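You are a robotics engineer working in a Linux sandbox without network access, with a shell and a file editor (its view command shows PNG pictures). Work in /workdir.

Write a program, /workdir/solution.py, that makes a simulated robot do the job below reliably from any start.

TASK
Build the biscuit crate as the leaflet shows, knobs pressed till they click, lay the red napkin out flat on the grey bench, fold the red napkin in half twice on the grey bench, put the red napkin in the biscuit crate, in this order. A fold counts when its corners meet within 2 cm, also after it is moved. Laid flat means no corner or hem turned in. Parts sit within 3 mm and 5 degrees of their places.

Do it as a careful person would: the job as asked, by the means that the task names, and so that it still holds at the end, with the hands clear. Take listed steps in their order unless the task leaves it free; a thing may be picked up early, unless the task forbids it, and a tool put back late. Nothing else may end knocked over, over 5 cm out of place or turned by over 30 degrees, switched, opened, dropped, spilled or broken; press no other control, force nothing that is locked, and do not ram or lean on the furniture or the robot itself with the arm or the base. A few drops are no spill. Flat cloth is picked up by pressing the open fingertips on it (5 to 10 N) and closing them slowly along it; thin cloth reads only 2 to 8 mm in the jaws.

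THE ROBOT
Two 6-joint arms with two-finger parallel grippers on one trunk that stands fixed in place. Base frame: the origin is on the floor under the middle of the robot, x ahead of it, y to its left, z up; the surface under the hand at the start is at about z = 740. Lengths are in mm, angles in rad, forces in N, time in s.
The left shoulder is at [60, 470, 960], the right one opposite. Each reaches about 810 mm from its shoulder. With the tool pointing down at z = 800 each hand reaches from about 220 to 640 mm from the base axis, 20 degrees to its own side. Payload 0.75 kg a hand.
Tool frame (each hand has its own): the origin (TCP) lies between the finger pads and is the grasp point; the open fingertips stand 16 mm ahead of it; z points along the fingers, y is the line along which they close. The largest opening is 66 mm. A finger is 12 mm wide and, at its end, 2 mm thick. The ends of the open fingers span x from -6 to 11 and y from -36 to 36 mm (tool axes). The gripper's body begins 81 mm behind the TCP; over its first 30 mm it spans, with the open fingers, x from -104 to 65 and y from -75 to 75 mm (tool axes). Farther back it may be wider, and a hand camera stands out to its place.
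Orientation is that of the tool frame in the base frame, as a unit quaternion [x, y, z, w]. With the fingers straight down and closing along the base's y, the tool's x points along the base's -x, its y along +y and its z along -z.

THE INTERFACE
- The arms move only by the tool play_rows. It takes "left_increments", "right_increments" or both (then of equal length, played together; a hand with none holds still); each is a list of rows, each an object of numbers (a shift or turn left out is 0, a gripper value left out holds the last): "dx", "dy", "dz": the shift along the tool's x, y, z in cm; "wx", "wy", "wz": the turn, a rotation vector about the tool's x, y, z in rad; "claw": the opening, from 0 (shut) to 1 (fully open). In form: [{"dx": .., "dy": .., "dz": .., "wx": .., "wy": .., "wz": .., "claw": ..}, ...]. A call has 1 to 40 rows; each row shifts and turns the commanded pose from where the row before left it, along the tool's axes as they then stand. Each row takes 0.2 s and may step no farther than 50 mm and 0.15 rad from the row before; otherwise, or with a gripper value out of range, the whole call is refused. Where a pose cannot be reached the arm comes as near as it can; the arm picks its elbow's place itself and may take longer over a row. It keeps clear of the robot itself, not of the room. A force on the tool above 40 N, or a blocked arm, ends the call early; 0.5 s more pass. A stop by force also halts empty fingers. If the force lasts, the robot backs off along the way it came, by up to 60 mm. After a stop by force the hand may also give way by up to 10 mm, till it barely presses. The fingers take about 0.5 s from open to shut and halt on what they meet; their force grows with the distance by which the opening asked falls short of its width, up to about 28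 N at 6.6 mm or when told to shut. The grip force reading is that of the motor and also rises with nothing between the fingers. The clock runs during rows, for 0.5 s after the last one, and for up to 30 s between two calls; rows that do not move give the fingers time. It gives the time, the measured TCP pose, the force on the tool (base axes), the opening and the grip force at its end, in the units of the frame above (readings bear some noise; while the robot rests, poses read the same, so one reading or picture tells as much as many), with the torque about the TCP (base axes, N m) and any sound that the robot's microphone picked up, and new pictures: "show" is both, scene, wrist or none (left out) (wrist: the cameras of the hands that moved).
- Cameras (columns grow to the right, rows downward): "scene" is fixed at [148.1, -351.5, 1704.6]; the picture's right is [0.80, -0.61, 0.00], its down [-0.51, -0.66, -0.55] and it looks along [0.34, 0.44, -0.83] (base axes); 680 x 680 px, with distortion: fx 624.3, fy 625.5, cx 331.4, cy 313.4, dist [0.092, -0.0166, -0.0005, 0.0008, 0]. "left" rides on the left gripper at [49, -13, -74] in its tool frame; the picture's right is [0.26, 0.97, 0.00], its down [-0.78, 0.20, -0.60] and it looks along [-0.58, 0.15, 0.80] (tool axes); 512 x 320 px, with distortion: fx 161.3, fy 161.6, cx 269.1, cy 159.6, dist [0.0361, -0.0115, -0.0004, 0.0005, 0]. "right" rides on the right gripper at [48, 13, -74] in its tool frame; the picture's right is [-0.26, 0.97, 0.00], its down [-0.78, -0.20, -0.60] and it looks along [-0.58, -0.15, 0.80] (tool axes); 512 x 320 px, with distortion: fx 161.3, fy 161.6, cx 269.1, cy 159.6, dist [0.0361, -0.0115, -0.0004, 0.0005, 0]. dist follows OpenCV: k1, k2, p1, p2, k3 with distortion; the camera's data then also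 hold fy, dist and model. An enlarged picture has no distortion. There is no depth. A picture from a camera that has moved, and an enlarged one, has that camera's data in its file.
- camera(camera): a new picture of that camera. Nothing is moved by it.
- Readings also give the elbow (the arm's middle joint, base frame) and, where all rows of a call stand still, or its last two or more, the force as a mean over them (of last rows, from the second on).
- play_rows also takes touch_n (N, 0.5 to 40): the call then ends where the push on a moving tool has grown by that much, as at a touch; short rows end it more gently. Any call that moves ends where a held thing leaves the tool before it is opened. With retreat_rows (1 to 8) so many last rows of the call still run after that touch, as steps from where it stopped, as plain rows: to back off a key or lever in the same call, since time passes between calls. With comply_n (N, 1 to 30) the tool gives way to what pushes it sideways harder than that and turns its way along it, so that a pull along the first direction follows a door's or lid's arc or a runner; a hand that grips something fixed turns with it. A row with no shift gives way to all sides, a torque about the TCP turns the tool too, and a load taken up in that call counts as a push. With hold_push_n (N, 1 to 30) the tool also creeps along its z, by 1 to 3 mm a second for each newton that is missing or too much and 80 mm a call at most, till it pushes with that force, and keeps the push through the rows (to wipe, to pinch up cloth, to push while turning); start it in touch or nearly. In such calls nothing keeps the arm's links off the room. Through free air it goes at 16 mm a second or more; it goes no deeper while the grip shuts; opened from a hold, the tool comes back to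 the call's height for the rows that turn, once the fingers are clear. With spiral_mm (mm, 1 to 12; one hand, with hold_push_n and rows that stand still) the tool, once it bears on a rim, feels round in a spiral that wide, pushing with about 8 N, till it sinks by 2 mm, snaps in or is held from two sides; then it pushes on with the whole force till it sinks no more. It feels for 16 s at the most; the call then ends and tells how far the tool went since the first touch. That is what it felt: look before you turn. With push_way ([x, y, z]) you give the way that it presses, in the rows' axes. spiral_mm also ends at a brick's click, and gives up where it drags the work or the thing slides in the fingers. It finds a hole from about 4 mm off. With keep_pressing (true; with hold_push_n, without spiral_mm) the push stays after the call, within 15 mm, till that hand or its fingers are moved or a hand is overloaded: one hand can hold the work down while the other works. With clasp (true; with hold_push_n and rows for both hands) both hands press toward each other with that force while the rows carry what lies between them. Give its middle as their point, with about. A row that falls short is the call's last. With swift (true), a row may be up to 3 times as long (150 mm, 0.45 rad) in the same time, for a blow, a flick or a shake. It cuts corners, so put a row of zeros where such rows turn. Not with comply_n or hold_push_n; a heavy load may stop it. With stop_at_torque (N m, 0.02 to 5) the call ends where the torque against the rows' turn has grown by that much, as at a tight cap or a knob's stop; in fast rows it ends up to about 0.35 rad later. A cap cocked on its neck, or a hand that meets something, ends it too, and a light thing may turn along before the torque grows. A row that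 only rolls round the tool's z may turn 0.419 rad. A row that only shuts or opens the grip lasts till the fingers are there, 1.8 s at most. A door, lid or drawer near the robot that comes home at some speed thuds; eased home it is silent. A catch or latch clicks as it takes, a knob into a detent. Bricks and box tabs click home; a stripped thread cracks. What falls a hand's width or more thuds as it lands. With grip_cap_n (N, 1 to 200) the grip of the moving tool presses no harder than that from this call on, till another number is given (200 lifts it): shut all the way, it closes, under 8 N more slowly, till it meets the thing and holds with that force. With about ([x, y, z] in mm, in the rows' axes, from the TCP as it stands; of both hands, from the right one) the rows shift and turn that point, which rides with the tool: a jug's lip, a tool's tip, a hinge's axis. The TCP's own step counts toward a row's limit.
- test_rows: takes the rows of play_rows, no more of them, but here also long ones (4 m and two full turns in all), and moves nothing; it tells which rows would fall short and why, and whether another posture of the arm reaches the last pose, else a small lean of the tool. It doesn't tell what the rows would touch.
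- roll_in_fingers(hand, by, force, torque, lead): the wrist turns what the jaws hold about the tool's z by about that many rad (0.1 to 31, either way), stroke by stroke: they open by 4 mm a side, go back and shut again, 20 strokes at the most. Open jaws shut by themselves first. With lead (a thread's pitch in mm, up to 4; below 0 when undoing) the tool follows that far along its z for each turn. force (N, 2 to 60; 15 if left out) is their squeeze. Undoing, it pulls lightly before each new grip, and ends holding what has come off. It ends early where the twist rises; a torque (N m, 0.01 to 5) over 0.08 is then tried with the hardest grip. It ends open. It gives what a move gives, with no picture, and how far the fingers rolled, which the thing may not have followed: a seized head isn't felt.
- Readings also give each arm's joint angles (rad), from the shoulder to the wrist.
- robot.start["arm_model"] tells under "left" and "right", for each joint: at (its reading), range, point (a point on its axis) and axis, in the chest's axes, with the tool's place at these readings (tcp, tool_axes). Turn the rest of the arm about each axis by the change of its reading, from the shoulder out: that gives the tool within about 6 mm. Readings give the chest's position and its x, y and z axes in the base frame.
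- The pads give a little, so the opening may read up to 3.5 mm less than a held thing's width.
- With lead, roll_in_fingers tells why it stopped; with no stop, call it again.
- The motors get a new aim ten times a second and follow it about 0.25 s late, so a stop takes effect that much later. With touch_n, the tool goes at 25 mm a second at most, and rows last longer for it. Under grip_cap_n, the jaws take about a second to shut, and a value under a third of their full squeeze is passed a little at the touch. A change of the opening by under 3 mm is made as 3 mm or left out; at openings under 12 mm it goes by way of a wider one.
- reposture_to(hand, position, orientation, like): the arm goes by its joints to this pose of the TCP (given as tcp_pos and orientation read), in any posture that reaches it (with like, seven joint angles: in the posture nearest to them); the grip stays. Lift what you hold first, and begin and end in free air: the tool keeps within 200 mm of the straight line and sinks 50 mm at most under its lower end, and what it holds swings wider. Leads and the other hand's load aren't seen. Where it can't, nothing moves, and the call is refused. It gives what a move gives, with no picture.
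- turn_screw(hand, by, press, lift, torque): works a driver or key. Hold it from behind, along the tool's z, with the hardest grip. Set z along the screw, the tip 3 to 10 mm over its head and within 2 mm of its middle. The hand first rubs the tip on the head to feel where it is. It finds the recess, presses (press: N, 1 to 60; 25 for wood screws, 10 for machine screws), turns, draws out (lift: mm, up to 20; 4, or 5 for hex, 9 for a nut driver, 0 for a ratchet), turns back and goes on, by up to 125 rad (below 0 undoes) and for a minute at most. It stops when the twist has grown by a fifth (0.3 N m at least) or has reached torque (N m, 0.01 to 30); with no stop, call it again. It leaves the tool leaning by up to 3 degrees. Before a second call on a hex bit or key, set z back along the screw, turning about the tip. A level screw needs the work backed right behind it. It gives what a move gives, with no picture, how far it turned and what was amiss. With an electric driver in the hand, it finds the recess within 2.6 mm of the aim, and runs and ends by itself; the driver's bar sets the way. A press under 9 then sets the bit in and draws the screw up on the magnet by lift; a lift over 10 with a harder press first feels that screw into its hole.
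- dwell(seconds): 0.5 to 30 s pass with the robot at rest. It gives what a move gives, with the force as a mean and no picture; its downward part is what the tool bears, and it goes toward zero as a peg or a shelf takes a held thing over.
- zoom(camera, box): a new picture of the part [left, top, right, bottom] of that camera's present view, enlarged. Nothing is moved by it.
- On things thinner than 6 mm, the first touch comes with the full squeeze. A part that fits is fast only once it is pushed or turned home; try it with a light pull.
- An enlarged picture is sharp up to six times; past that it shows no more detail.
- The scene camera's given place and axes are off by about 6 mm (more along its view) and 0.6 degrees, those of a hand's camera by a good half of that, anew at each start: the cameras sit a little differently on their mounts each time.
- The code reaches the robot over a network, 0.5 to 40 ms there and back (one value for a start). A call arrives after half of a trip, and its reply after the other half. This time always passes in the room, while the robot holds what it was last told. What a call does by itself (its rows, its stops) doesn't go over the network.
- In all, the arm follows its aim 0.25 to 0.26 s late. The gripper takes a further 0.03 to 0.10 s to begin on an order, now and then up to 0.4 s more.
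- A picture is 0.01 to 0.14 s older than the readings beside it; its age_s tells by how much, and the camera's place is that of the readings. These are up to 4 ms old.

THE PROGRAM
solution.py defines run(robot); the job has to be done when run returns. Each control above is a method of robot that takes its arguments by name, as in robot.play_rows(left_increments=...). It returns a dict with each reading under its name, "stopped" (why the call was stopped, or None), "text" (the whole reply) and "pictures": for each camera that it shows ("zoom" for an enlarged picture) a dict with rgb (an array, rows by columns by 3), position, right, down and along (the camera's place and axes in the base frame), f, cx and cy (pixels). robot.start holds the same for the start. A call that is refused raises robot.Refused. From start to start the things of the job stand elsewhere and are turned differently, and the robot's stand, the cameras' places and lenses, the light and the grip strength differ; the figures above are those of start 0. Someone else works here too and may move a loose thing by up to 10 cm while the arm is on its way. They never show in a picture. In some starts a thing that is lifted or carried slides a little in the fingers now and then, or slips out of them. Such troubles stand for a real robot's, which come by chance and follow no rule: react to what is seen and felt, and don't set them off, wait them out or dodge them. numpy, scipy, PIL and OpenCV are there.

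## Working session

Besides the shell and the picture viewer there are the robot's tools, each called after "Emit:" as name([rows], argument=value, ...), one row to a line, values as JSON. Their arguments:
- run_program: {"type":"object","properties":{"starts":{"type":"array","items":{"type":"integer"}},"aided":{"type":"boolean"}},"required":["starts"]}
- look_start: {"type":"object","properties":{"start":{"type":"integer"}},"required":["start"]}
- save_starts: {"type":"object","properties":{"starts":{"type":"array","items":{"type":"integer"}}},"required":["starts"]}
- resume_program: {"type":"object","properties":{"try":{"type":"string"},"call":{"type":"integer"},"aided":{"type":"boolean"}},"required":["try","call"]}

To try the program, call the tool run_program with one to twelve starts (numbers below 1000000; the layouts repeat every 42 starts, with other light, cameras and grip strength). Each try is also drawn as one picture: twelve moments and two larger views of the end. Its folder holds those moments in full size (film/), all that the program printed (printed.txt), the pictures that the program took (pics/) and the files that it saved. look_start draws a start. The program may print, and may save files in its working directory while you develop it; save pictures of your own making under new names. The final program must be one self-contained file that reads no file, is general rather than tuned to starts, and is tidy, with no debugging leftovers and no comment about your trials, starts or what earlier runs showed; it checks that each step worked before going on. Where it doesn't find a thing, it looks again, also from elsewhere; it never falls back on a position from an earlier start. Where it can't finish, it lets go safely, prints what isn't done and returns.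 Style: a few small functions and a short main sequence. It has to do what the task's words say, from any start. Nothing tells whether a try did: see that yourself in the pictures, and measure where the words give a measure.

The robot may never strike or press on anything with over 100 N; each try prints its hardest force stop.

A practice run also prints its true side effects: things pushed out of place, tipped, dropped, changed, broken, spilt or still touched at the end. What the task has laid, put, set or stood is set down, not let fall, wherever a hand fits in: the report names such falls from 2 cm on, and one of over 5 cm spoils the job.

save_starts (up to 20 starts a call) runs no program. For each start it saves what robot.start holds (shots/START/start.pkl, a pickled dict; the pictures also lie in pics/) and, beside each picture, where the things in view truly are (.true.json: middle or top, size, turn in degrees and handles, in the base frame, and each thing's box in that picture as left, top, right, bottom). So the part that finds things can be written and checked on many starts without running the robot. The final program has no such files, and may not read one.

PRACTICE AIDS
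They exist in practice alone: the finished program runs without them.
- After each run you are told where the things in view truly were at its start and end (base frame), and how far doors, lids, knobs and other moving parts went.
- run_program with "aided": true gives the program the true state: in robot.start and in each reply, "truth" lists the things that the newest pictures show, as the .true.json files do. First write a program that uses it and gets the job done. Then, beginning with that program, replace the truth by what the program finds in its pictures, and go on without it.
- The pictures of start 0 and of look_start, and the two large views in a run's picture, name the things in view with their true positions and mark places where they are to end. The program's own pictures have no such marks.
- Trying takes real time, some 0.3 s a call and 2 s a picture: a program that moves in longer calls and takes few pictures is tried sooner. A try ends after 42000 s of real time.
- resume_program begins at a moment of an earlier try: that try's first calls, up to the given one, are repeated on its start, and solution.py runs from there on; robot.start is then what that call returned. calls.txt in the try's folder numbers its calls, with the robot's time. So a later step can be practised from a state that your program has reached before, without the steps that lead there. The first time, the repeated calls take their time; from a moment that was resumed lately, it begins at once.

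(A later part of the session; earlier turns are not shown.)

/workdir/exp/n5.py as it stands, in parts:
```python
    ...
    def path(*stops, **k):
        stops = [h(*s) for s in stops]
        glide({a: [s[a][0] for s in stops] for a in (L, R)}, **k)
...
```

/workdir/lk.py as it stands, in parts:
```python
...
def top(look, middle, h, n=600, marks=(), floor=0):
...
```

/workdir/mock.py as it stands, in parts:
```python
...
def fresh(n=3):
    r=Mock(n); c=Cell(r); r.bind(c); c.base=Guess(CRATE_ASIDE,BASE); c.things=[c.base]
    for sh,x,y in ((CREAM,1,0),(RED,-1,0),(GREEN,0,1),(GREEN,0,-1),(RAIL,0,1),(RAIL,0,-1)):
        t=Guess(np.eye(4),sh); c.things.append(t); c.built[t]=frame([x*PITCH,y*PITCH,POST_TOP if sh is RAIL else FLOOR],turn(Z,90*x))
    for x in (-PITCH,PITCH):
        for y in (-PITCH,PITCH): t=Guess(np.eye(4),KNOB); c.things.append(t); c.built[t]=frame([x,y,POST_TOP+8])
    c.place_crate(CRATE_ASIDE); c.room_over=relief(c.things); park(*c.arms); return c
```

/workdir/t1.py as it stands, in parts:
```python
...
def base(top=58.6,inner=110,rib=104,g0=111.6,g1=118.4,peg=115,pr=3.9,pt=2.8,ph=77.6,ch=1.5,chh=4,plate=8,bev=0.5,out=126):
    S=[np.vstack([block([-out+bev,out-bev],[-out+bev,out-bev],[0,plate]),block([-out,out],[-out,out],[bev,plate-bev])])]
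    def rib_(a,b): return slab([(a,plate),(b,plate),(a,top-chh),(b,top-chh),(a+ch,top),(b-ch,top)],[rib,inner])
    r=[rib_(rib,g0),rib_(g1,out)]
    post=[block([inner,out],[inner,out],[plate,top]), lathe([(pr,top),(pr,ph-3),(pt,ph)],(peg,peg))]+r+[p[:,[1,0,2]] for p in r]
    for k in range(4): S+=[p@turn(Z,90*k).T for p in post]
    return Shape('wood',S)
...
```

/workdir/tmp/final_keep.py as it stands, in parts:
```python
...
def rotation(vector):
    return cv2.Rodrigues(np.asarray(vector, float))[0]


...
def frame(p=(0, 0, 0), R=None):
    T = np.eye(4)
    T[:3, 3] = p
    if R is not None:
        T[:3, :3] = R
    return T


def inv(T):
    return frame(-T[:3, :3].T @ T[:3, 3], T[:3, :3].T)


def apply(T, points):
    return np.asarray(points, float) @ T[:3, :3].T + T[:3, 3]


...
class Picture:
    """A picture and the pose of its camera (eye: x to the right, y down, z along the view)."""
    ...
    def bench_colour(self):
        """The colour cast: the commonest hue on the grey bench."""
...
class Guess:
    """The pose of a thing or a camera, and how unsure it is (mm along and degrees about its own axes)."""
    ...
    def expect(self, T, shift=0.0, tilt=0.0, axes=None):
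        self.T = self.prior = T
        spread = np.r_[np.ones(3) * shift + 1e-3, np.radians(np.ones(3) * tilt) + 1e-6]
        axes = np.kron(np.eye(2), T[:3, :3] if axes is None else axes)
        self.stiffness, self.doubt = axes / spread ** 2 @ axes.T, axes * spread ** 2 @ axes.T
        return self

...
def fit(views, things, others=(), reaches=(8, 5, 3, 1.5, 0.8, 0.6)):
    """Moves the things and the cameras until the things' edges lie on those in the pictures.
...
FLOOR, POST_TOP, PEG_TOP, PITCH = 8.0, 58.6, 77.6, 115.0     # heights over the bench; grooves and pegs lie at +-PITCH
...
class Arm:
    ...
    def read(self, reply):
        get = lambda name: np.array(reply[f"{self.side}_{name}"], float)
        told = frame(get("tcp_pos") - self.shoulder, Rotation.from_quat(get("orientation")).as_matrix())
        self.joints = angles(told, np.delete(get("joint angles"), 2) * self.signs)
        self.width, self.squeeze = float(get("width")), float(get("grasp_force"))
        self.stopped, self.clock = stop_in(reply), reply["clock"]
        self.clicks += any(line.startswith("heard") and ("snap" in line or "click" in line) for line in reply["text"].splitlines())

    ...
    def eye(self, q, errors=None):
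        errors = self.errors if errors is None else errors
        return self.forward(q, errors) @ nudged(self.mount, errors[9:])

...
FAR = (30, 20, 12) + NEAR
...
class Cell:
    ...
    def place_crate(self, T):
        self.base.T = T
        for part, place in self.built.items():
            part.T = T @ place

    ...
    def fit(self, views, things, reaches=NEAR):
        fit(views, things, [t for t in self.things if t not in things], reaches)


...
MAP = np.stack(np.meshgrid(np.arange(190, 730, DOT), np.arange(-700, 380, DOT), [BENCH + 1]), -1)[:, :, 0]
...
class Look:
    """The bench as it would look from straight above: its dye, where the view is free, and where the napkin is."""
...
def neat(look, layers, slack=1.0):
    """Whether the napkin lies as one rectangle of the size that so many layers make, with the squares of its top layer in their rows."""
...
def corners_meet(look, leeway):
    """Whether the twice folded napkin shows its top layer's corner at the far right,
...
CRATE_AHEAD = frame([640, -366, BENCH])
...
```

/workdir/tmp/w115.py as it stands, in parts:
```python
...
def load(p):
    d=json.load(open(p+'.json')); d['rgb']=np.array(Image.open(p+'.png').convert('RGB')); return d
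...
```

```bash
cd /workdir && cat show.py && for s in 126 127 128 129 130 131 132 133 134 135 136 137; do echo $s $(ls runs/173_start$s/pics/*.png | wc -l) $(ls runs/173_start$s/pics/ | tail -4); done; tail -20 runs/173_start130/calls.txt; cat lib/l_napkin.py
```

```text
import sys, glob
from PIL import Image, ImageDraw
# show.py width file... : packs pictures in rows, scaled to a height
H=int(sys.argv[1]); W=1400
ims=[]
for f in sys.argv[2:]:
    i=Image.open(f).convert('RGB')
    if '_s_' in f: i=i.crop((130,130,600,600))
    k=min(H/i.height, W/i.width); i=i.resize((int(i.width*k),int(i.height*k)),Image.LANCZOS)
    ImageDraw.Draw(i).text((3,3),'/'.join(f.split('/')[-2:])[4:-4],fill=(0,0,255)); ims.append(i)
x=y=0; pos=[]
for i in ims:
    if x+i.width>W: x=0;y+=H
    pos.append((x,y)); x+=i.width
M=Image.new('RGB',(max(p[0]+i.width for p,i in zip(pos,ims)),y+H))
for p,i in zip(pos,ims): M.paste(i,p)
M.save('/workdir/tmp/m.jpg',quality=88); print(M.size)
126 379 985_zoom.json 985_zoom.png 988_zoom.json 988_zoom.png
127 596 986_zoom.json 986_zoom.png 987_zoom.json 987_zoom.png
128 342 958_zoom.json 958_zoom.png 979_zoom.json 979_zoom.png
129 651 992_zoom.json 992_zoom.png 995_zoom.json 995_zoom.png
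130 271 981_zoom.json 981_zoom.png 997_zoom.json 997_zoom.png
131 263 988_zoom.json 988_zoom.png 994_zoom.json 994_zoom.png
132 312 987_zoom.json 987_zoom.png 991_zoom.json 991_zoom.png
133 306 955_zoom.json 955_zoom.png 978_zoom.json 978_zoom.png
134 268 959_zoom.json 959_zoom.png 980_zoom.json 980_zoom.png
135 338 958_zoom.json 958_zoom.png 979_zoom.json 979_zoom.png
136 322 977_zoom.json 977_zoom.png 989_zoom.json 989_zoom.png
137 513 989_zoom.json 989_zoom.png 993_zoom.json 993_zoom.png
1070 1660.0 s reposture_to
1071 1662.3 s play_rows
1072 1663.7 s play_rows
1073 1664.7 s dwell
1074 1667.8 s play_rows
1075 1669.4 s play_rows
1076 1671.3 s play_rows
1077 1674.4 s play_rows
1078 1676.0 s play_rows
1079 1677.9 s play_rows
1080 1680.2 s play_rows
1081 1681.0 s play_rows
1082 1682.3 s reposture_to
1083 1683.5 s play_rows
1084 1683.5 s zoom
1085 1684.8 s play_rows
1086 1685.5 s play_rows
1087 1686.7 s play_rows
1088 1687.4 s play_rows
1089 1689.2 s reposture_to


# ---------------------------------------------------------------- seeing the napkin

SIDE, CHECK, STRIPE = 327.0, 38.5, 12.0  # the napkin's side, and the pitch and width of its pale stripes
DOT = 1.5                                # mm to a pixel of the map
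MAP = np.stack(np.meshgrid(np.arange(190, 730, DOT), np.arange(-700, 380, DOT), [BENCH + 1]), -1)[:, :, 0]


def weave(u, v):
    """The dye at a point, measured from the napkin's white corner: 0 is white or off the napkin, 1 is red."""
    inside = (np.minimum(u, v) > 0) & (np.maximum(u, v) < SIDE)
    return np.float32(inside * (0.5 * (u % CHECK > STRIPE) + 0.5 * (v % CHECK > STRIPE)))


def disc(radius):
    return cv2.getStructuringElement(cv2.MORPH_ELLIPSE, (2 * int(radius / DOT) + 1,) * 2)


def sample(chart, points):
    """The values of a map at a sheet of points."""
    return cv2.remap(np.float32(chart), np.float32((points[..., :2] - MAP[0, 0, :2]) / DOT), None, cv2.INTER_LINEAR)


def patch(T, half):
    """A square sheet of points round the origin of T, one for each pixel."""
    span = np.arange(-int(half / DOT), int(half / DOT) + 1) * DOT
    return apply(T, np.stack(np.meshgrid(span, span, [0]), -1)[:, :, 0])


def unlike(dye, free, pattern, weights):
    """For each place of a pattern on a map, how much they differ where the view is free, and how much of the view is free."""
    over = lambda chart, kernel: cv2.filter2D(np.float32(chart), -1, np.float32(kernel), borderType=cv2.BORDER_CONSTANT)
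    seen = np.maximum(over(free, weights), 1e-3)
    squares = over(free * dye ** 2, weights) - 2 * over(free * dye, weights * pattern) + over(free, weights * pattern ** 2)
    return np.sqrt(np.maximum(squares, 0) / seen), seen / weights.sum()


class Look:
    """The bench as it would look from straight above: its dye, where the view is free, and where the napkin is."""

    def __init__(self, things, picture, eye, floor=0.0, bones=(), region=True):
        at = np.float32(picture.project(MAP + floor * Z, eye) - 0.5)
        flat = lambda image: cv2.remap(np.float32(image), at, None, cv2.INTER_LINEAR)
        hidden = (paint(things, lambda p: picture.project(p, eye), eye, tuple(picture.size)) >= 0) | (picture.likeness("robot") > 0.5)
        for point in np.reshape(bones, (-1, 3)):
            radius = 26 * picture.f / max(apply(inv(eye), point)[2], 50)
            hidden |= cv2.circle(np.zeros(hidden.shape, np.uint8), picture.project(point, eye).astype(int).tolist(), int(radius), 1, -1) > 0
        self.free = region & (flat(~ndimage.binary_dilation(ndimage.binary_opening(hidden, iterations=2), iterations=3)) > 0.99)
        self.warmth = flat(picture.warmth)
        wooden = ramp(picture.warmth - 2 * picture.redness, -0.05, 0.01) if floor else 0
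        self.dye = flat((picture.likeness("pink") + picture.likeness("red")) * (1 - wooden)) * self.free / 2
        cloth = (self.dye > 0.25) & (cv2.dilate(np.uint8(self.dye > 0.75), disc(14)) > 0)
        labels = ndimage.label(cv2.morphologyEx(np.uint8(cloth), cv2.MORPH_CLOSE, disc(9)))[0]
        self.mask = ndimage.binary_fill_holes(labels == 1 + np.argmax(np.bincount(labels.ravel(), minlength=2)[1:]))
        self.points = MAP[self.mask]
        self.area = len(self.points) * DOT ** 2
        self.whole = self.area > 0.1 * SIDE ** 2 and np.sum(cv2.dilate(np.uint8(self.mask), disc(6)) & ~self.free) < 0.004 * len(self.points)
        self.picture, self.eye = picture, eye #D

    def outline(self):
        pixels = max(cv2.findContours(np.uint8(self.mask), cv2.RETR_EXTERNAL, cv2.CHAIN_APPROX_NONE)[0], key=len)[:, 0]
        return ndimage.gaussian_filter1d(MAP[pixels[:, 1], pixels[:, 0]], 2, axis=0, mode="wrap")

    def rim(self):
        """Places all round the outline, each with the heading into the cloth and how well the stripes run with the outline there."""
        outline, places = self.outline(), []
        for point, way in list(zip(outline, np.roll(outline, -14, axis=0) - np.roll(outline, 14, axis=0)))[::8]:
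            inward = max(heading(way) + 90, heading(way) - 90, key=lambda h: sample(self.mask, patch(frame(point + 9 * level(h)), 6)).sum())
            dye = sample(self.dye, patch(frame(point + 27 * level(inward), turn(Z, inward)), 26))
            places.append((point, inward, (dye.mean(0).var() + dye.mean(1).var()) / (dye.var() + 1e-3)))
        return places

    def corners(self):
        """The napkin's own corners that lie open on the bench, the clearest first: how unlike the pattern each is,
        and its pose (x and y along its hems)."""
        window = tuple(slice(s.start, s.stop, 2) for s in ndimage.find_objects(cv2.dilate(np.uint8(self.mask), disc(45)))[0])
        trials = []
        for number, angle in itertools.product(range(4), range(0, 360, 4)):
            local = patch(frame(R=turn(Z, -angle)), 58)
            depth = local[..., :2].min(-1)
            weights = (depth > -13) * ramp(np.linalg.norm(local, axis=-1), 58, 30)
            uv = (local - [SIDE / 2, SIDE / 2, 0]) @ turn(Z, 90 * number).T + SIDE / 2
            pattern = cv2.GaussianBlur(weave(uv[..., 0], uv[..., 1]), (0, 0), 1.2)
            differs, seen = unlike(self.dye[window], self.free[window], pattern[::2, ::2], weights[::2, ::2])
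            trials.append(np.where(seen > 0.85, differs, 1))
        least, which = np.min(trials, axis=0), np.argmin(trials, axis=0)
        best = (least < 0.2) & (least == ndimage.minimum_filter(least, int(30 / DOT)))
        found = [(float(d), frame(p, turn(Z, 4 * (k % 90)))) for d, p, k in zip(least[best], MAP[window][best], which[best])]
        return sorted(found, key=lambda corner: corner[0])

    def squares(self, least=0.55):
        """The middles of the red squares, of which at least so much is to be seen."""
        _, _, stats, middles = cv2.connectedComponentsWithStats(np.uint8(self.mask & (self.dye > 0.75)), connectivity=4)
        share = stats[:, 4] * (DOT / (CHECK - STRIPE)) ** 2
        return MAP[0, 0, :2] + DOT * middles[(share > least) & (share < 1.45)]

    def edge(self, point, inward):
        """Where the napkin begins along a line through a point; None if it does not begin near there."""
        steps = np.arange(-36, 37.0)
        line_up = apply(frame(point, turn(Z, inward)), np.stack(np.meshgrid(steps, np.arange(-13, 14), [0]), -1)[:, :, 0])
        cloth = (2 * (sample(self.dye, line_up).mean(0) > 0.2) - 1) * (sample(self.free, line_up).mean(0) > 0.5)
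        at = np.argmin(np.cumsum(cloth))
        if 8 <= at < len(steps) - 9 and cloth[at - 8:at].mean() < -0.5 < 0.5 < cloth[at + 1:at + 9].mean():
            return point + (steps[at] + 0.5) * level(inward)

    def box(self):
        """The four corners of the napkin as it lies: near right, far right, far left, near left."""
        points = np.c_[cv2.boxPoints(cv2.minAreaRect(np.float32(self.points[:, :2]))), [BENCH + 1] * 4]
        return self.trued(points[[np.argmax(points @ level(wrap(heading(points[1] - points[0]), 90) + a)) for a in (-135, -45, 45, 135)]])

    def trued(self, points):
        """Four rough corners, each moved on to the edges next to it where these are to be seen."""
        corners = points.copy()
        for i, side in itertools.product(range(4), (-1, 1)):
            along, across = (unit(points[(i + k) % 4] - points[i]) for k in (side, -side))
            found = self.edge(points[i] + 30 * along + 8 * across, heading(across))
            corners[i] += 0 if found is None else (found - points[i]) @ across * across
        return corners


def grid_of(places):
    """Numbers the middles of red squares by row and column, from 0. Also gives the grid's two steps."""
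    steps = (places[:, None] - places).reshape(-1, 2) @ [1, 1j]
    axes = turn(Z, np.degrees(np.angle((steps[np.abs(np.abs(steps) - CHECK) < 5] ** 4).sum())) / 4)[:2, :2]
    checks = places @ axes / CHECK
    numbers = np.round(checks - np.angle(np.exp(2j * np.pi * checks).sum(0)) / (2 * np.pi))
    return numbers - numbers.min(0), CHECK * axes.T


def lies_flat(look):
    """Whether all the napkin's squares are to be seen, in rows of their full length, with no corner or hem missing round them."""
    places = look.squares()
    log('   squares', len(places), 'area', look.area / SIDE ** 2)
    if len(places) != 64:
        return False
    numbers, steps = grid_of(places)
    if np.any(numbers.max(0) != 7) or len(np.unique(numbers, axis=0)) < 64:
        return False
    rows, bends = places[np.lexsort(numbers.T)].reshape(8, 8, 2), places - numbers @ steps
    shortest = np.linalg.norm([rows[0] - rows[-1], rows[:, 0] - rows[:, -1]], axis=-1).min()

    def spread(checks):
        weights = np.exp(-2.5 * np.linalg.norm(checks[..., None, :] - numbers, axis=-1))
        return checks @ steps + weights @ bends / weights.sum(-1, keepdims=True)

    uv = np.stack(np.meshgrid(*[np.arange(-9, SIDE + 9, DOT)] * 2, indexing="ij"), -1)
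    pattern, checks = weave(uv[..., 0], uv[..., 1]), (uv - (CHECK + STRIPE) / 2) / CHECK
    sheets = [sample(look.dye, spread(np.where(flips, 7 - checks, checks))) for flips in itertools.product((0, 1), repeat=2)]
    dye = min(sheets, key=lambda sheet: np.abs(sheet - pattern).mean())
    missing = cv2.distanceTransform(np.uint8((dye < 0.15) & (cv2.blur(pattern, (3, 3)) > 0.2)), cv2.DIST_L2, 5).max() * DOT
    log('   flat: ripple', float(np.ptp(bends, axis=0).max()), 'missing', float(missing), 'short', float(7 * CHECK - shortest))
    return missing < 4.4 and shortest > 7 * CHECK - 7


def look_with(cell, arm, middle, half, floor=0.0):
    """A look at a square of the bench with a hand's camera, or with the scene camera."""
    picture, eye = cell.views([np.r_[middle[:2], BENCH] + block([-half, half], [-half, half], [0])], [arm] if arm else [], not arm)[0]
    if floor:
        cell.fit([(picture, eye)], [cell.base.expect(cell.base.T, (8, 8, 0), (0, 0, 3))], (12,) + NEAR)
        cell.place_crate(cell.base.T if cell.base.share > 0.3 else cell.base.prior)
        log('   crate in look', cell.base.share)
    things = [thing for thing in cell.things if thing is not cell.base or not floor]
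    region = np.abs(apply(inv(cell.base.T), MAP)[..., :2]).max(2) < 108 if floor else MAP[..., 1] > cell.bench_end
    look = Look(things, picture, eye.T, floor, () if arm else cell.right.bones(cell.right.joints)[:3], region)
    draw_look(look, middle, half)
    return look


def look_over(cell, arm, spot, half=190, floor=0.0):
    """A look from above with a free hand."""
    target = np.r_[spot[:2], BENCH]
    distance, steepest = (400, 88) if floor else (140 + half, 75)
    poses = [aimed(arm, target, distance, heading(arm.shoulder - target), elevation) for elevation in (steepest, 65, 55, 45)]
    poses[:0] = [aimed(arm, target, 570, 90, 50, off=22.5)] * (half > 250 and arm is cell.left)
    arm.swing(next((T for T in poses if arm.posture(T) is not None), poses[-1]))
    arm.grip(OPENING, 1)
    return look_with(cell, arm, target, half, floor)


def find_napkin(cell, near=(455, 0), half=360):
    """Looks for the napkin with the scene camera, and with the hands' cameras where that does not show all of it."""
    cell.room_over = relief(cell.things)
    clear_view(cell, near)
    looks = [look_with(cell, None, near, half)]
    for spot in ((480, -250), (620, -400), (470, 80)):
        park(*cell.arms)
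        if looks[-1].whole:
            return looks[-1]
        spot = looks[-1].points.mean(0) if looks[-1].area > 0.04 * SIDE ** 2 else spot
        looks.append(look_over(cell, cell.left if spot[1] > -120 else cell.right, spot, 260))
    park(*cell.arms)
    look = max(looks, key=lambda look: look.area)
    if look.area < 0.1 * SIDE ** 2:
        raise Failed("the napkin is not to be seen")
    return look
```

```bash
cd /workdir && python3 show.py 345 $(for s in 130 136 137 126 128 131 132 133 134 135; do ls runs/173_start$s/pics/*.png | sort -t/ -k4 -n | tail -1; done) && cat $(ls runs/173_start130/pics/*.json | sort -t/ -k4 -n | tail -1)
```

```text
(1104, 1725)
{"position": [472.3, -401.8, 1102.7], "right": [-0.2265, 0.9739, -0.0109], "down": [0.6149, 0.1516, 0.7739], "along": [0.7554, 0.1686, -0.6332], "f": 291.8, "cx": 241.7, "cy": 282.1, "age_s": 0.044}
```

View /workdir/tmp/m.jpg

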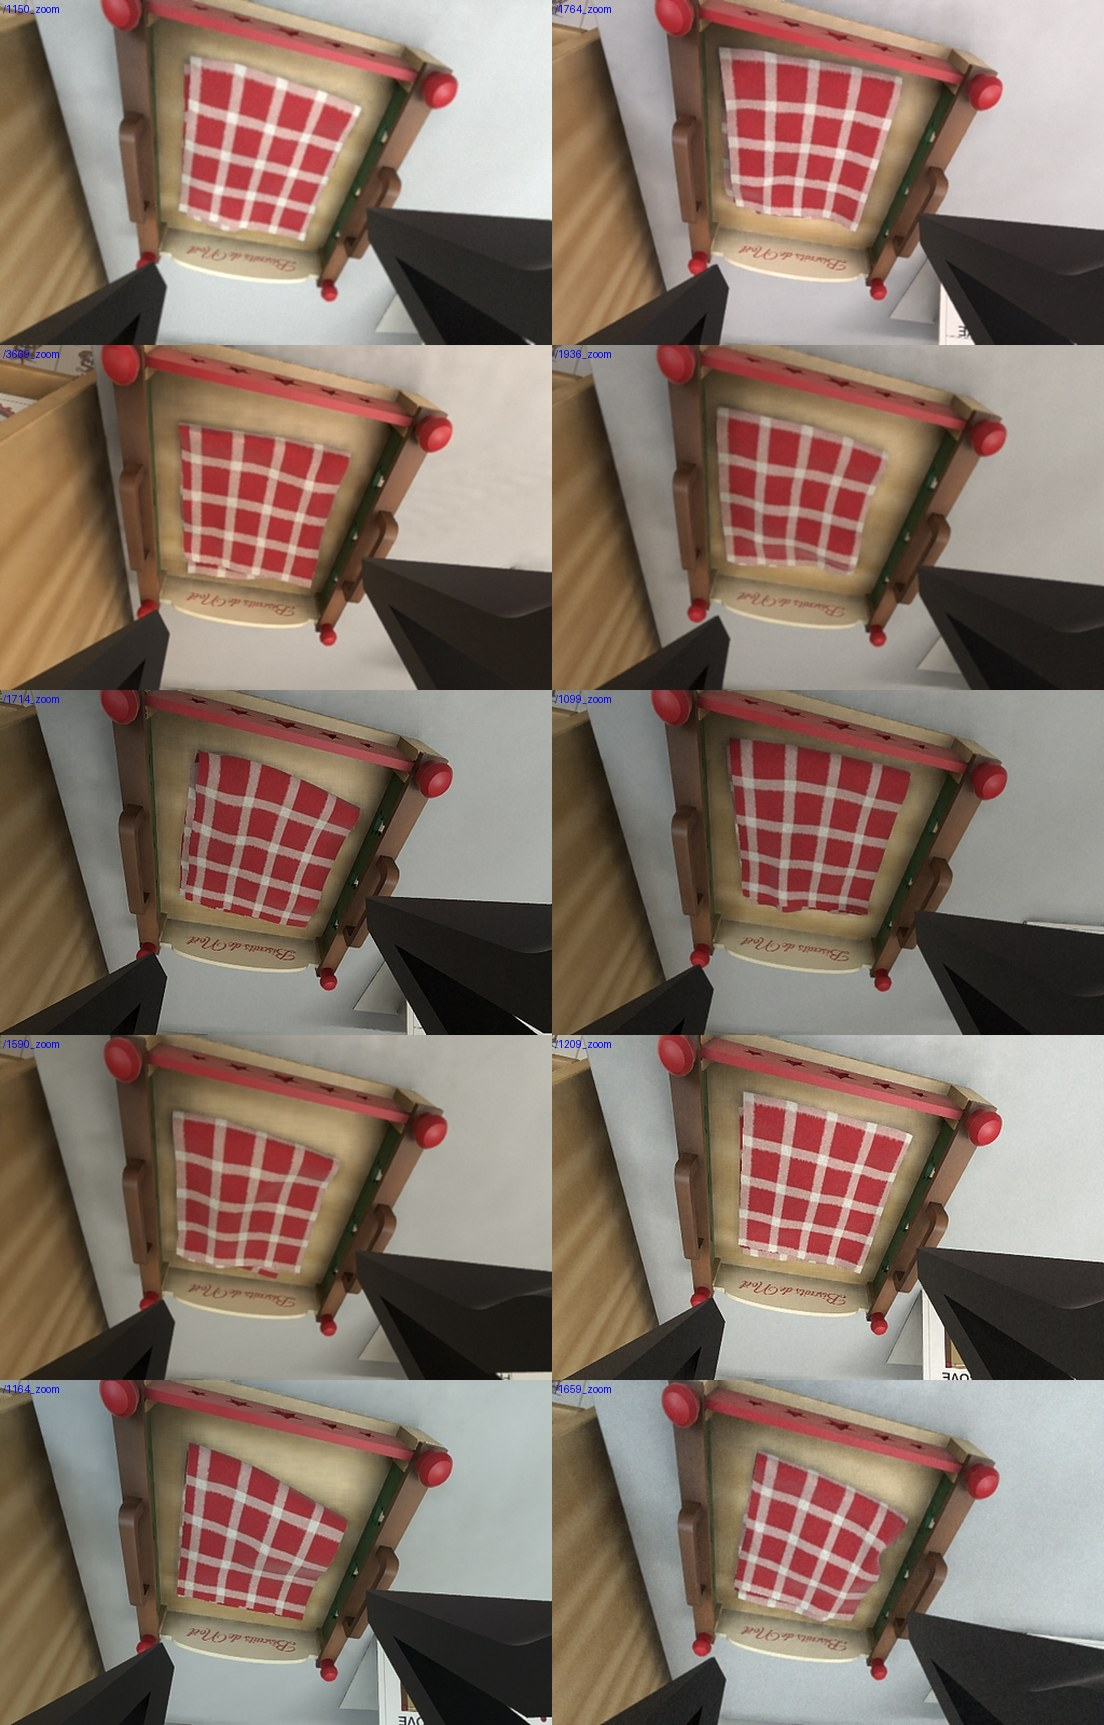

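```bash
cd /workdir && cat > tmp/tl.py <<'EOF'
import sys,glob,json,os
from PIL import Image, ImageDraw
s=sys.argv[1]; lo=int(sys.argv[2]); hi=int(sys.argv[3]); H=int(sys.argv[4]) if len(sys.argv)>4 else 110
fs=sorted(glob.glob(f'runs/173_start{s}/pics/*.png'),key=lambda f:int(os.path.basename(f).split('_')[0]))
fs=[f for f in fs if lo<=int(os.path.basename(f).split('_')[0])<=hi]
W=1900; x=y=0; M=Image.new('RGB',(W,4000))
for f in fs:
    i=Image.open(f).convert('RGB'); k=H/i.height; i=i.resize((int(i.width*k),H),Image.LANCZOS)
    if i.width>1.25*H: c=(i.width-int(1.25*H))//2; i=i.crop((c,0,c+int(1.25*H),H))
    ImageDraw.Draw(i).text((2,2),os.path.basename(f).split('_')[0],fill=(0,0,255))
    if x+i.width>W: x=0;y+=H
    M.paste(i,(x,y)); x+=i.width
M.crop((0,0,W,y+H)).save('tmp/m.jpg',quality=88); print(len(fs),y+H)
EOF
python3 tmp/tl.py 127 800 2600 140; cp tmp/m.jpg tmp/m1.jpg; python3 tmp/tl.py 127 2600 5000 140
```

```text
187 2380
172 2240
```

View /workdir/tmp/m1.jpg

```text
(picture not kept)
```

View /workdir/tmp/m.jpg

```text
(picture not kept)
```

```bash
cd /workdir && cat lk.py && cat lib/h_cell.py lib/c_eye.py && grep -n "def draw_look" -A22 lib/dev.py && grep -n "def gaps" -A16 lib/dev.py; grep -h -A5 "stroked" runs/168_start11[18]/printed.txt | head -30
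```

```text
exec(open('fake.py').read())
def load_look(f, floor=0):
    d = pickle.load(open(f,'rb')); e = d['eye']
    pic = Picture(dict(rgb=d['rgb'], f=d['f'], cx=d['centre'][0], cy=d['centre'][1], right=e[:3,0], down=e[:3,1], along=e[:3,2], position=e[:3,3]), d['white'])
    off = MAP[..., :2] - np.array(d['middle'])[:2]
    return Look([], pic, e, floor, (), (np.abs(off).max(2) < 108) & (off[..., 0] > -92) if floor else True), d
def top(look, middle, h, n=600, marks=(), floor=0):
    xs = middle[0] + np.linspace(h, -h, n); ys = middle[1] + np.linspace(h, -h, n)
    Pp = np.stack(np.broadcast_arrays(xs[:, None], ys[None, :], 741.+floor), -1)
    im = cv2.remap(look.picture.rgb, (look.picture.project(Pp, look.eye) - 0.5).astype(np.float32), None, cv2.INTER_LINEAR)
    px = lambda p: (int((middle[1] + h - p[1]) * (n - 1) / (2 * h)), int((middle[0] + h - p[0]) * (n - 1) / (2 * h)))
    for pts, col in marks:
        for p in pts: cv2.circle(im, px(p), 3, col, -1 if len(pts) < 70 else 1)
    return im[..., ::-1].copy()


# ---------------------------------------------------------------- looking

CLOSE = (3, 1.5, 0.8, 0.6)               # how far (mm) the rounds of a fit look for an edge
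NEAR = (8, 5) + CLOSE
FAR = (30, 20, 12) + NEAR
PATIENCE = 7500.0                        # seconds after which nothing is begun anew


class Cell:
    """The robot, and what is known of the things on the bench."""

    def __init__(self, robot):
        self.robot = robot
        self.arms = self.left, self.right = Arm(robot, "left"), Arm(robot, "right")
        self.scene = Camera(robot, "scene")
        self.scene_eye = self.scene.first.eye
        self.things, self.base, self.rack = [], None, None
        self.watcher = self.right        # the arm whose camera is on the crate
        self.chance = np.random.default_rng(0)     # varies the way of a renewed attempt
        self.missed = []                 # places where the napkin has just not been got hold of
        self.layings = 0                 # how often in a row the open napkin has been laid out anew
        self.unpressed = None            # a knob that is on its peg but not yet pressed home
        self.bench_end = -np.inf         # where the bench ends on the right, once that has been seen
        self.built = {}                  # the parts on the base, each with its place in the base's frame

    def has_time(self, overtime=0.0):
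        return max(arm.clock for arm in self.arms) < PATIENCE + overtime

    def other(self, arm):
        return self.left if arm is self.right else self.right

    def note_wall(self):
        """The room's left wall lies beyond the board of parts."""
        self.left.wall = max(WALL, self.rack.T[1, 3] + 234)

    def place_crate(self, T):
        self.base.T = T
        for part, place in self.built.items():
            part.T = T @ place

    def views(self, regions, arms=(), scene=True, trust=1.0):
        """Enlarged pictures of each region (a set of points), each with a Guess of its camera."""
        views = []
        if scene:
            eye = Guess(self.scene_eye, None, 0.3 * trust, 0.02 * trust)
            views += [(self.scene.shoot(self.scene.box_round(points, eye.T)), eye) for points in regions]
        for arm in arms:
            pictures = [arm.camera.shoot(arm.camera.box_round(points, arm.eye(arm.joints))) for points in regions]
            eye = Guess(arm.eye(arm.joints_of(pictures[len(pictures) // 2])), None, trust, 0.15 * trust)
            views += [(picture, eye) for picture in pictures]
        return views

    def fit(self, views, things, reaches=NEAR):
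        fit(views, things, [t for t in self.things if t not in things], reaches)


def aimed(arm, target, distance, bearing, elevation, roll=0.0, off=25.0):
    """The tool pose from which the hand's camera sees the target clear of the fingers."""
    sight = -(np.cos(np.radians(elevation)) * level(bearing) + np.sin(np.radians(elevation)) * Z)
    right = unit(np.cross(Z, sight))
    axes = np.column_stack([right, np.cross(sight, right), sight]) @ turn(Z, roll) @ turn(X, -off)
    return frame(target - distance * sight, axes) @ inv(arm.mount)


def park(*arms):
    for arm in arms:
        T = frame([250, 470 if arm.side == "left" else -450, 1020], pointing_down())
        if not np.allclose(arm.goal, T):
            arm.swing(T)


def clear_view(cell, middle):
    """Takes the hands to where they hide least of a place from the scene camera."""
    arm, eye = cell.right, cell.scene_eye[:3, 3]
    sights = unit(np.r_[middle[:2], BENCH] + block(*[np.linspace(-210, 210, 11)] * 2, [0]) - eye)

    def hidden(T):
        body = arm.bones(arm.posture(T)).reshape(-1, 3) - eye
        return np.mean(np.linalg.norm(np.cross(sights[:, None], body), axis=-1).min(1) < 65)

    park(*cell.arms)
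    rest = min(arm.goal, frame([230, -620, 950], pointing_down(-40)), frame([760, -450, 930], pointing_down(0, 50)), key=hidden)
    if rest is not arm.goal:
        arm.swing(rest)


def anchor(cell):
    """Shifts and turns all that has been measured, so that the shoulders come out where they truly are."""
    known = [arm for arm in cell.arms if len(arm.sightings) > 3]
    for _ in range(3 * bool(known)):
        true, found = (np.array([arm.shoulder + k * arm.errors[6:9] for arm in known]) * [1, 1, 0] for k in (0, 1))
        T = frame(true.mean(0), turn(Z, heading(true[0] - true[-1]) - heading(found[0] - found[-1]))) @ frame(-found.mean(0))
        cell.scene_eye = T @ cell.scene_eye
        for thing in cell.things:
            thing.T = T @ thing.T
        for arm in cell.arms:
            arm.sightings = [(q, T @ eye, weights) for q, eye, weights in arm.sightings]
            arm.work_out_errors()
    cell.note_wall()


def calibrate(cell, arm):
    """Finds the errors of an arm's readings by looking at the crate's base from several sides."""
    base, side = cell.base, 1 if arm.side == "left" else -1
    for distance, turned, elevation, roll in ((300, 0, 55, 0), (260, 35, 65, 50), (300, -30, 45, -40), (240, 20, 80, -50),
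                                              (360, 30, 40, 10), (260, -15, 60, 60), (330, 0, 70, 0)):
        target = base.T[:3, 3] + 30 * Z
        T = aimed(arm, target, distance, heading(arm.shoulder - target) + side * turned, elevation, side * roll)
        if arm.posture(T) is None:
            continue
        arm.swing(T)
        arm.grip(OPENING, 1)
        base.expect(base.T)
        picture = arm.camera.shoot()
        eye = Guess(arm.eye(arm.joints_of(picture)))
        for _ in range(2 if len(arm.sightings) > 1 else 8):
            cell.fit([(picture, eye.expect(eye.T, 10, 4))], [base], (30,) + FAR)
        pictures = [arm.camera.shoot(arm.camera.box_round(apply(base.T, block(xs, ys, [0, 80])), eye.T, 0))
                    for xs in ((-140, -40), (40, 140)) for ys in ((-140, -40), (40, 140))]
        cell.fit([(picture, eye) for picture in pictures], [base], CLOSE)
        log('cal', arm.side, base.matched, base.seen, gap(eye.prior, eye.T)[:3], np.degrees(gap(eye.prior, eye.T)[3:]))
        if base.share > 0.45:
            arm.learn(arm.joints_of(pictures[2]), eye)
    anchor(cell)
    log('errors', np.degrees(arm.errors[:6]), arm.errors[6:12])


# ---------------------------------------------------------------- cameras

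def ramp(values, low, high):
    return np.clip((values - low) / (high - low), 0, 1)


class Picture:
    """A picture and the pose of its camera (eye: x to the right, y down, z along the view)."""

    def __init__(self, data, white=(1.0, 1.0, 1.0)):
        self.rgb = np.asarray(data["rgb"])
        self.white = white #D
        self.f, self.centre = float(data["f"]), np.array([data["cx"], data["cy"]], float)
        axes = np.column_stack([data["right"], data["down"], data["along"]])
        self.eye = frame(data["position"], Rotation.from_matrix(axes).as_matrix())
        self.size = np.array(self.rgb.shape[1::-1])
        self.smooth = cv2.GaussianBlur(self.rgb.astype(np.float32), (0, 0), 0.8)
        logs = np.log(self.smooth / np.float32(white) + 4)
        self.redness, self.warmth = logs[..., 0] - logs[..., 1], logs[..., 0] - logs[..., 2]
        self.known = {}

    def likeness(self, colour):
        """For each pixel, from 0 to 1, how much it looks like a part of this colour."""
        if colour not in self.known:
            red, warm, light = self.redness, self.warmth, self.smooth.max(2)
            self.known[colour] = {
                "red": lambda: ramp(red, 0.35, 0.6) * ramp(warm - red, 0.35, 0.2),
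                "pink": lambda: ramp(red, 0.06, 0.14) * ramp(warm - red, 0.3, 0.2),
                "green": lambda: ramp(-red, 0.12, 0.3),
                "wood": lambda: np.maximum(ramp(warm, 0.12, 0.28) * ramp(red, 0.45, 0.33) * ramp(red, -0.05, 0.0), self.likeness("glaring wood")),
                "glaring wood": lambda: ramp(self.smooth[..., :2].min(2), 248, 252) * ramp(self.smooth[..., 2], 244, 234) * ramp(warm, 0.01, 0.07),
                "cream": lambda: ramp(warm, 0.04, 0.12) * ramp(warm, 0.5, 0.32) * ramp(red, 0.17, 0.09) * ramp(red, -0.1, -0.04),
                "brown": lambda: ramp(red, 0.17, 0.28) * ramp(red, 0.75, 0.6) * ramp(warm - red, 0.03, 0.1),
                "robot": lambda: ramp(light, 70, 45) * ramp(np.abs(warm) + np.abs(red), 0.3, 0.15),
            }[colour]().astype(np.float32)
        return self.known[colour]

    def project(self, points, eye):
        local = apply(inv(eye), points)
        return self.centre + self.f * local[..., :2] / np.maximum(local[..., 2:], 1.0)

    def rays(self, pixels, eye):
        flat = (np.asarray(pixels, float) - self.centre) / self.f
        return unit(np.concatenate([flat, np.ones_like(flat[..., :1])], -1)) @ eye[:3, :3].T

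    def on_level(self, pixels, eye, height):
        """Where the rays through the pixels meet a level plane."""
        rays = self.rays(pixels, eye)
        return eye[:3, 3] + rays * ((height - eye[2, 3]) / np.minimum(rays[..., 2:], -1e-3))

    def bench_colour(self):
        """The colour cast: the commonest hue on the grey bench."""
        grid = np.mgrid[:self.size[0]:4, :self.size[1]:4].reshape(2, -1).T
        colours = self.smooth[grid[:, 1], grid[:, 0]]
        on_bench = np.all(np.abs(self.on_level(grid, self.eye, BENCH)[:, :2] - [620, 50]) < [360, 520], axis=1)
        casts = (colours / (colours[:, 1:2] + 1))[on_bench & (colours.min(1) > 60) & (colours.max(1) < 250)]
        alike = np.abs(casts[::7, None] - casts).max(2) < 0.04
        return np.median(casts[alike[alike.sum(1).argmax()]], axis=0)


class Camera:
    """One of the three cameras; it takes enlarged pictures, which have no distortion."""

    def __init__(self, robot, name):
        data = robot.start["pictures"][name]
        self.robot, self.name, self.dist = robot, name, data.get("dist", [0, 0])
        self.first = Picture(data)
        self.white = self.first.bench_colour()

    def shoot(self, box=None):
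        box = (0, 0, *self.first.size) if box is None else box
        return Picture(self.robot.zoom(camera=self.name, box=[int(v) for v in box])["pictures"]["zoom"], self.white)

    def box_round(self, points, eye, margin=0.15):
        """The box in the camera's view, of the view's own shape, that holds the points."""
        local, size = apply(inv(eye), points), self.first.size
        flat = local[:, :2] / np.maximum(local[:, 2:], 1.0)
        r2 = np.minimum((flat ** 2).sum(1, keepdims=True), 4)
        pixels = self.first.centre + self.first.f * flat * (1 + self.dist[0] * r2 + self.dist[1] * r2 ** 2)
        pixels = np.clip(pixels, 0, size)
        half = np.clip((np.ptp(pixels, axis=0) / size).max() * (1 + 2 * margin), 1 / 6.5, 1) * size / 2
        middle = np.clip((pixels.min(0) + pixels.max(0)) / 2, half, size - half)
        return np.r_[middle - half, middle + half].round()
76:def draw_look(look, middle, half, name='look', marks=()):
77-    h = half * 1.15; n = 330 if half > 120 else 200
78-    xs = middle[0] + np.linspace(h, -h, n); ys = middle[1] + np.linspace(h, -h, n)
79-    P = np.stack(np.broadcast_arrays(xs[:, None], ys[None, :], 741.), -1)
80-    im = cv2.remap(look.picture.rgb, (look.picture.project(P, look.eye) - 0.5).astype(np.float32), None, cv2.INTER_LINEAR)
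81-    px = lambda p: (int((middle[1] + h - p[1]) * (n - 1) / (2 * h)), int((middle[0] + h - p[0]) * (n - 1) / (2 * h)))
82-    for T in marks:
83-        if np.ndim(T) == 1: cv2.circle(im, px(T), 3, (0, 0, 255), 1)
84-        else:
85-            for d in (X, Y): cv2.line(im, px(T[:3, 3]), px(apply(T, 30 * d)), (0, 0, 255), 1)
86-    cv2.imwrite(('v%04d_%s.jpg' if half > 120 or PEEK[0] else 'h%04d_%s.jpg') % (CLOCK[1], name), im[..., ::-1])
87-    p = look.picture
88-    if not marks: pickle.dump(dict(rgb=p.rgb, f=p.f, centre=p.centre, eye=look.eye, white=p.white, middle=middle, half=half), open('v%04d_%s.pkl' % (CLOCK[1], name), 'wb'))
89-def snap(arm, at, tag, half=55):
90-    pic = arm.camera.shoot(arm.camera.box_round(np.asarray(at) + block([-half, half], [-half, half], [0, 25]), arm.eye(arm.joints), 0))
91-    cv2.imwrite('p%04d_%s.jpg' % (CLOCK[1], tag), pic.rgb[..., ::-1])
92-ORACLE = [None]
93-def gaps(robot, tag, layers=0, cam='scene'):
94-    t = nap(robot, tag, cam); ORACLE[0] = None
95-    if t:
96-        C = np.array(t['own_corners']); C[:, 2] = np.maximum(C[:, 2], 740)
97-        g = [round(float(np.linalg.norm(C[i] - C[j]))) for i, j in ((0, 1), (0, 2), (0, 3), (1, 2), (1, 3), (2, 3))]
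98-        log('      gaps', tag, g)
93:def gaps(robot, tag, layers=0, cam='scene'):
94-    t = nap(robot, tag, cam); ORACLE[0] = None
95-    if t:
96-        C = np.array(t['own_corners']); C[:, 2] = np.maximum(C[:, 2], 740)
97-        g = [round(float(np.linalg.norm(C[i] - C[j]))) for i, j in ((0, 1), (0, 2), (0, 3), (1, 2), (1, 3), (2, 3))]
98-        log('      gaps', tag, g)
99-        if layers > 1 and P.get('oracle'): ORACLE[0] = (sorted(g)[1] if layers == 2 else max(g)) <= P['oracle']
100-def nap(robot, tag='', cam='scene'):
101-    if 'truth' not in robot.start: return
102-    r = robot.camera(camera=cam)
103-    if tag in ('hang2', 'end') or tag[:1] == '!': cv2.imwrite('v%04d_s_%s.jpg' % (CLOCK[1], tag), np.asarray(r['pictures'][cam]['rgb'])[..., ::-1])
104-    for t in r.get('truth', []):
105-        if 'napkin' in t['name']:
106-            log('   NAP', tag, np.array(t['own_corners']).astype(int).tolist(), t['lies_open'], t['top_z']); return t
107-PEEK = [False]; P = {}
108-def peek(arms, tag, half=40):
109-    if PEEK[0]:
```

```bash
cd /workdir && ls runs/173_start130/pics | sort -n | head -8; grep -n "stroked" -A4 runs/168_start111/*.txt | head -12; nproc; cat > tmp/rc.py <<'EOF'
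import sys,glob,json,os
exec(open('mock.py').read())
from PIL import Image
OUT=[]
log=lambda *a:OUT.append(a)
def data(f):
    d=json.load(open(f[:-4]+'.json')); d['rgb']=np.array(Image.open(f).convert('RGB')); return d
s=sys.argv[1]; D=f'runs/173_start{s}/pics'
fs=sorted(glob.glob(D+'/*.png'),key=lambda f:int(os.path.basename(f).split('_')[0]))
first=[f for f in fs if 'right' in f][0]
white=Picture(data(first)).bench_colour()
c=fresh(); prev=-99; k=0
for f in fs:
    j=json.load(open(f[:-4]+'.json')); n=int(os.path.basename(f).split('_')[0])
    if n>700 and np.linalg.norm(np.array(j['position'])-[472,-402,1103])<70 and np.dot(j['along'],[0.755,0.169,-0.633])>0.97:
        k=k+1 if n-prev<40 else 0; prev=n
        if k!=1: continue
        pic=Picture(data(f),white); c.place_crate(CRATE_AHEAD); eye=Guess(pic.eye)
        for _ in range(5):
            c.base.expect(CRATE_AHEAD); c.fit([(pic,eye.expect(eye.T,10,4))],[c.base],(30,)+FAR)
        c.place_crate(c.base.T)
        things=[t for t in c.things if t is not c.base]
        look=Look(things,pic,eye.T,FLOOR+3,(),np.abs(apply(inv(c.base.T),MAP)[...,:2]).max(2)<108)
        OUT.clear(); a=neat(look,4,0.68); b=corners_meet(look,(10.5,11))
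        print(s,n,round(c.base.share,2),a,b,[np.round(x,2).tolist() for o in OUT for x in o if not isinstance(x,str)],flush=True)
        pickle.dump(dict(rgb=pic.rgb,f=pic.f,centre=pic.centre,eye=eye.T,white=white,middle=c.base.T[:3,3],half=140),open(f'tmp/crate_{s}_{n:04d}.pkl','wb'))
        cv2.imwrite(f'tmp/top_{s}_{n:04d}.jpg',top(look,c.base.T[:2,3],115,460,floor=FLOOR+3))
EOF
time (for s in 126 127 128 129 130 131 132 133 134 135 136 137; do OMP_NUM_THREADS=1 OPENBLAS_NUM_THREADS=1 python3 tmp/rc.py $s > tmp/rc_$s.txt 2>&1 & done; wait); cat tmp/rc_1*.txt | grep -v "^152"
```

```text
000_left.json
000_left.png
000_right.json
000_right.png
000_scene.json
000_scene.png
005_zoom.json
005_zoom.png
runs/168_start111/log.txt:751:2629 #1610    NAP stroked [[712, -438, 760], [715, -432, 762], [712, -440, 756], [699, -426, 751]] 0.24 779.00
runs/168_start111/log.txt:752:2629 #1610       gaps stroked [7, 4, 20, 10, 20, 20]
runs/168_start111/log.txt-753-2629 #1610    CORNER differs 0.12 reach [3.8 8.2]
runs/168_start111/log.txt-754-2629 #1610 NEAT 4 regular 16 whole 13
runs/168_start111/log.txt-755-2629 #1610    excess [-14.8   6.2   7.5   8.5]
runs/168_start111/log.txt-756-2629 #1610    CORNER differs 0.12 reach [3.8 8.2]
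2
127 1377 0.77 True True [4, 16, 13, [-13.5, 2.94, 8.16, 8.64], 0.13, [0.75, 5.25]]
127 2693 0.85 False True [4, 13, 12, [-26.76, 7.9, 8.77, 11.44], 0.13, [0.75, 5.25]]
127 3114 0.82 True True [4, 16, 16, [1.8, 4.34, 6.7, 16.91], 0.15, [-1.25, 1.75]]
128 753 0.0 False False [4, 4, 0]
128 1714 0.83 True True [4, 18, 16, [2.43, 3.91, 10.81, 12.87], 0.13, [9.75, 6.75]]
133 818 0.0 False True [4, 11, 11, [13.5, 13.5, 24.0, 24.0], 0.2, [5.67, -4.83]]
133 1209 0.28 True True [4, 16, 16, [2.15, 3.15, 3.78, 4.77], 0.13, [-2.75, 9.25]]
135 1176 0.8 False False [4, 20, 18, [6.65, 10.68, 14.1, 14.8], 0.31, [9.73, -11.75]]
135 1659 0.8 True True [4, 17, 14, [0.36, 4.6, 6.3, 7.7], 0.14, [3.75, 7.39]]
136 1027 0.2 True False [4, 16, 15, [-0.14, 2.33, 3.44, 5.45], 0.12, [-1.25, 15.75]]
136 1764 0.18 True True [4, 16, 16, [-11.52, -5.52, 7.19, 7.29], 0.14, [0.25, -1.25]]bash: 15117 Killed                     OMP_NUM_THREADS=1 OPENBLAS_NUM_THREADS=1 python3 tmp/rc.py $s > tmp/rc_$s.txt 2>&1

real	0m36.284s
user	0m35.241s
sys	0m14.389s
```

```bash
cd /workdir && python3 - <<'EOF'
s=open('tmp/rc.py').read()
s=s.replace("""        for _ in range(5):
            c.base.expect(CRATE_AHEAD); c.fit([(pic,eye.expect(eye.T,10,4))],[c.base],(30,)+FAR)
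""","""        if n<900: continue
        best=(-1,)
        for tr in range(14):
            eye=Guess(pic.eye@OFF@frame(R=rotation(np.random.default_rng(tr).normal(0,0.05,3)*(tr>0))))
            for _ in range(3):
                c.place_crate(CRATE_AHEAD); c.base.expect(CRATE_AHEAD); c.fit([(pic,eye.expect(eye.T,10,4))],[c.base],(30,)+FAR)
            if c.base.share>best[0]: best=(c.base.share,eye)
            if best[0]>0.65: OFF=inv(pic.eye)@eye.T; break
        eye=best[1]
""").replace("c=fresh();","OFF=np.eye(4); c=fresh();")
open('tmp/rc.py','w').write(s)
EOF
export OMP_NUM_THREADS=1 OPENBLAS_NUM_THREADS=1; rm tmp/top_1*.jpg tmp/crate_1*.pkl; time (seq 126 137 | xargs -P2 -I{} sh -c 'python3 tmp/rc.py {} > tmp/rc_{}.txt 2>&1'); cat tmp/rc_1*.txt | grep -v "^152"; python3 show.py 350 tmp/top_1*.jpg
```

```text
126 1525 0.74 True True [4, 16, 15, [1.3, 1.66, 4.63, 10.33], 0.16, [0.25, 9.75]]
126 1936 0.76 True True [4, 13, 13, [-9.27, 4.15, 6.92, 7.25], 0.12, [-2.75, 0.25]]
127 1377 0.76 True True [4, 16, 13, [-13.53, 3.95, 9.1, 9.65], 0.13, [0.75, 4.57]]
127 2693 0.84 False True [4, 13, 12, [-27.79, 7.67, 8.76, 12.09], 0.13, [0.75, 5.25]]
127 3114 0.83 True True [4, 16, 16, [3.13, 4.62, 6.03, 17.17], 0.14, [-1.25, 1.75]]
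128 1714 0.79 True True [4, 19, 16, [2.51, 4.0, 10.98, 13.04], 0.13, [9.75, 6.75]]
129 1258 0.81 False True [4, 19, 15, [2.43, 6.71, 8.52, 24.09], 0.15, [5.25, 10.75]]
129 3156 0.75 True False [4, 17, 16, [0.24, 4.25, 8.66, 9.61], 0.15, [4.75, 14.25]]
129 3594 0.75 True False [4, 18, 16, [5.53, 5.55, 8.5, 15.5], 0.12, [10.75, 9.75]]
130 1150 0.73 True True [4, 16, 16, [3.72, 5.23, 8.76, 9.16], 0.13, [-1.25, 3.51]]
131 1099 0.78 True True [4, 20, 16, [-0.14, 7.4, 8.19, 9.85], 0.14, [0.75, 9.75]]
132 1590 0.79 True True [4, 16, 16, [-9.95, -0.97, 0.5, 7.74], 0.14, [-1.25, -1.25]]
133 1209 0.81 True False [4, 15, 15, [5.5, 5.5, 11.53, 12.53], 0.15, [-2.75, 11.99]]
134 1164 0.79 True True [4, 14, 13, [-12.66, 5.63, 6.26, 12.65], 0.14, [2.25, 5.25]]
135 1176 0.81 False False [4, 20, 18, [6.67, 10.66, 14.12, 14.77], 0.31, [9.57, -11.75]]
135 1659 0.8 True True [4, 17, 14, [0.36, 4.6, 6.3, 7.7], 0.14, [3.75, 7.38]]
136 1027 0.68 True False [4, 17, 17, [7.98, 8.47, 8.9, 10.9], 0.32, [4.75, -13.25]]
136 1764 0.76 True True [4, 16, 16, [3.44, 10.62, 11.64, 14.93], 0.12, [6.25, 0.25]]
137 980 0.72 True True [4, 17, 16, [3.43, 5.49, 8.54, 11.53], 0.15, [6.25, 9.75]]
137 1993 0.7 True False [4, 15, 15, [3.01, 3.31, 5.01, 5.3], 0.11, [0.25, 20.25]]
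137 2705 0.73 False True [4, 17, 15, [2.01, 6.07, 9.5, 19.02], 0.15, [3.75, 0.75]]
137 3669 0.73 True True [4, 15, 15, [0.94, 0.98, 8.29, 12.29], 0.14, [2.25, -0.75]]
(1400, 2100)
real	0m38.247s
user	1m1.406s
sys	0m6.413s
```

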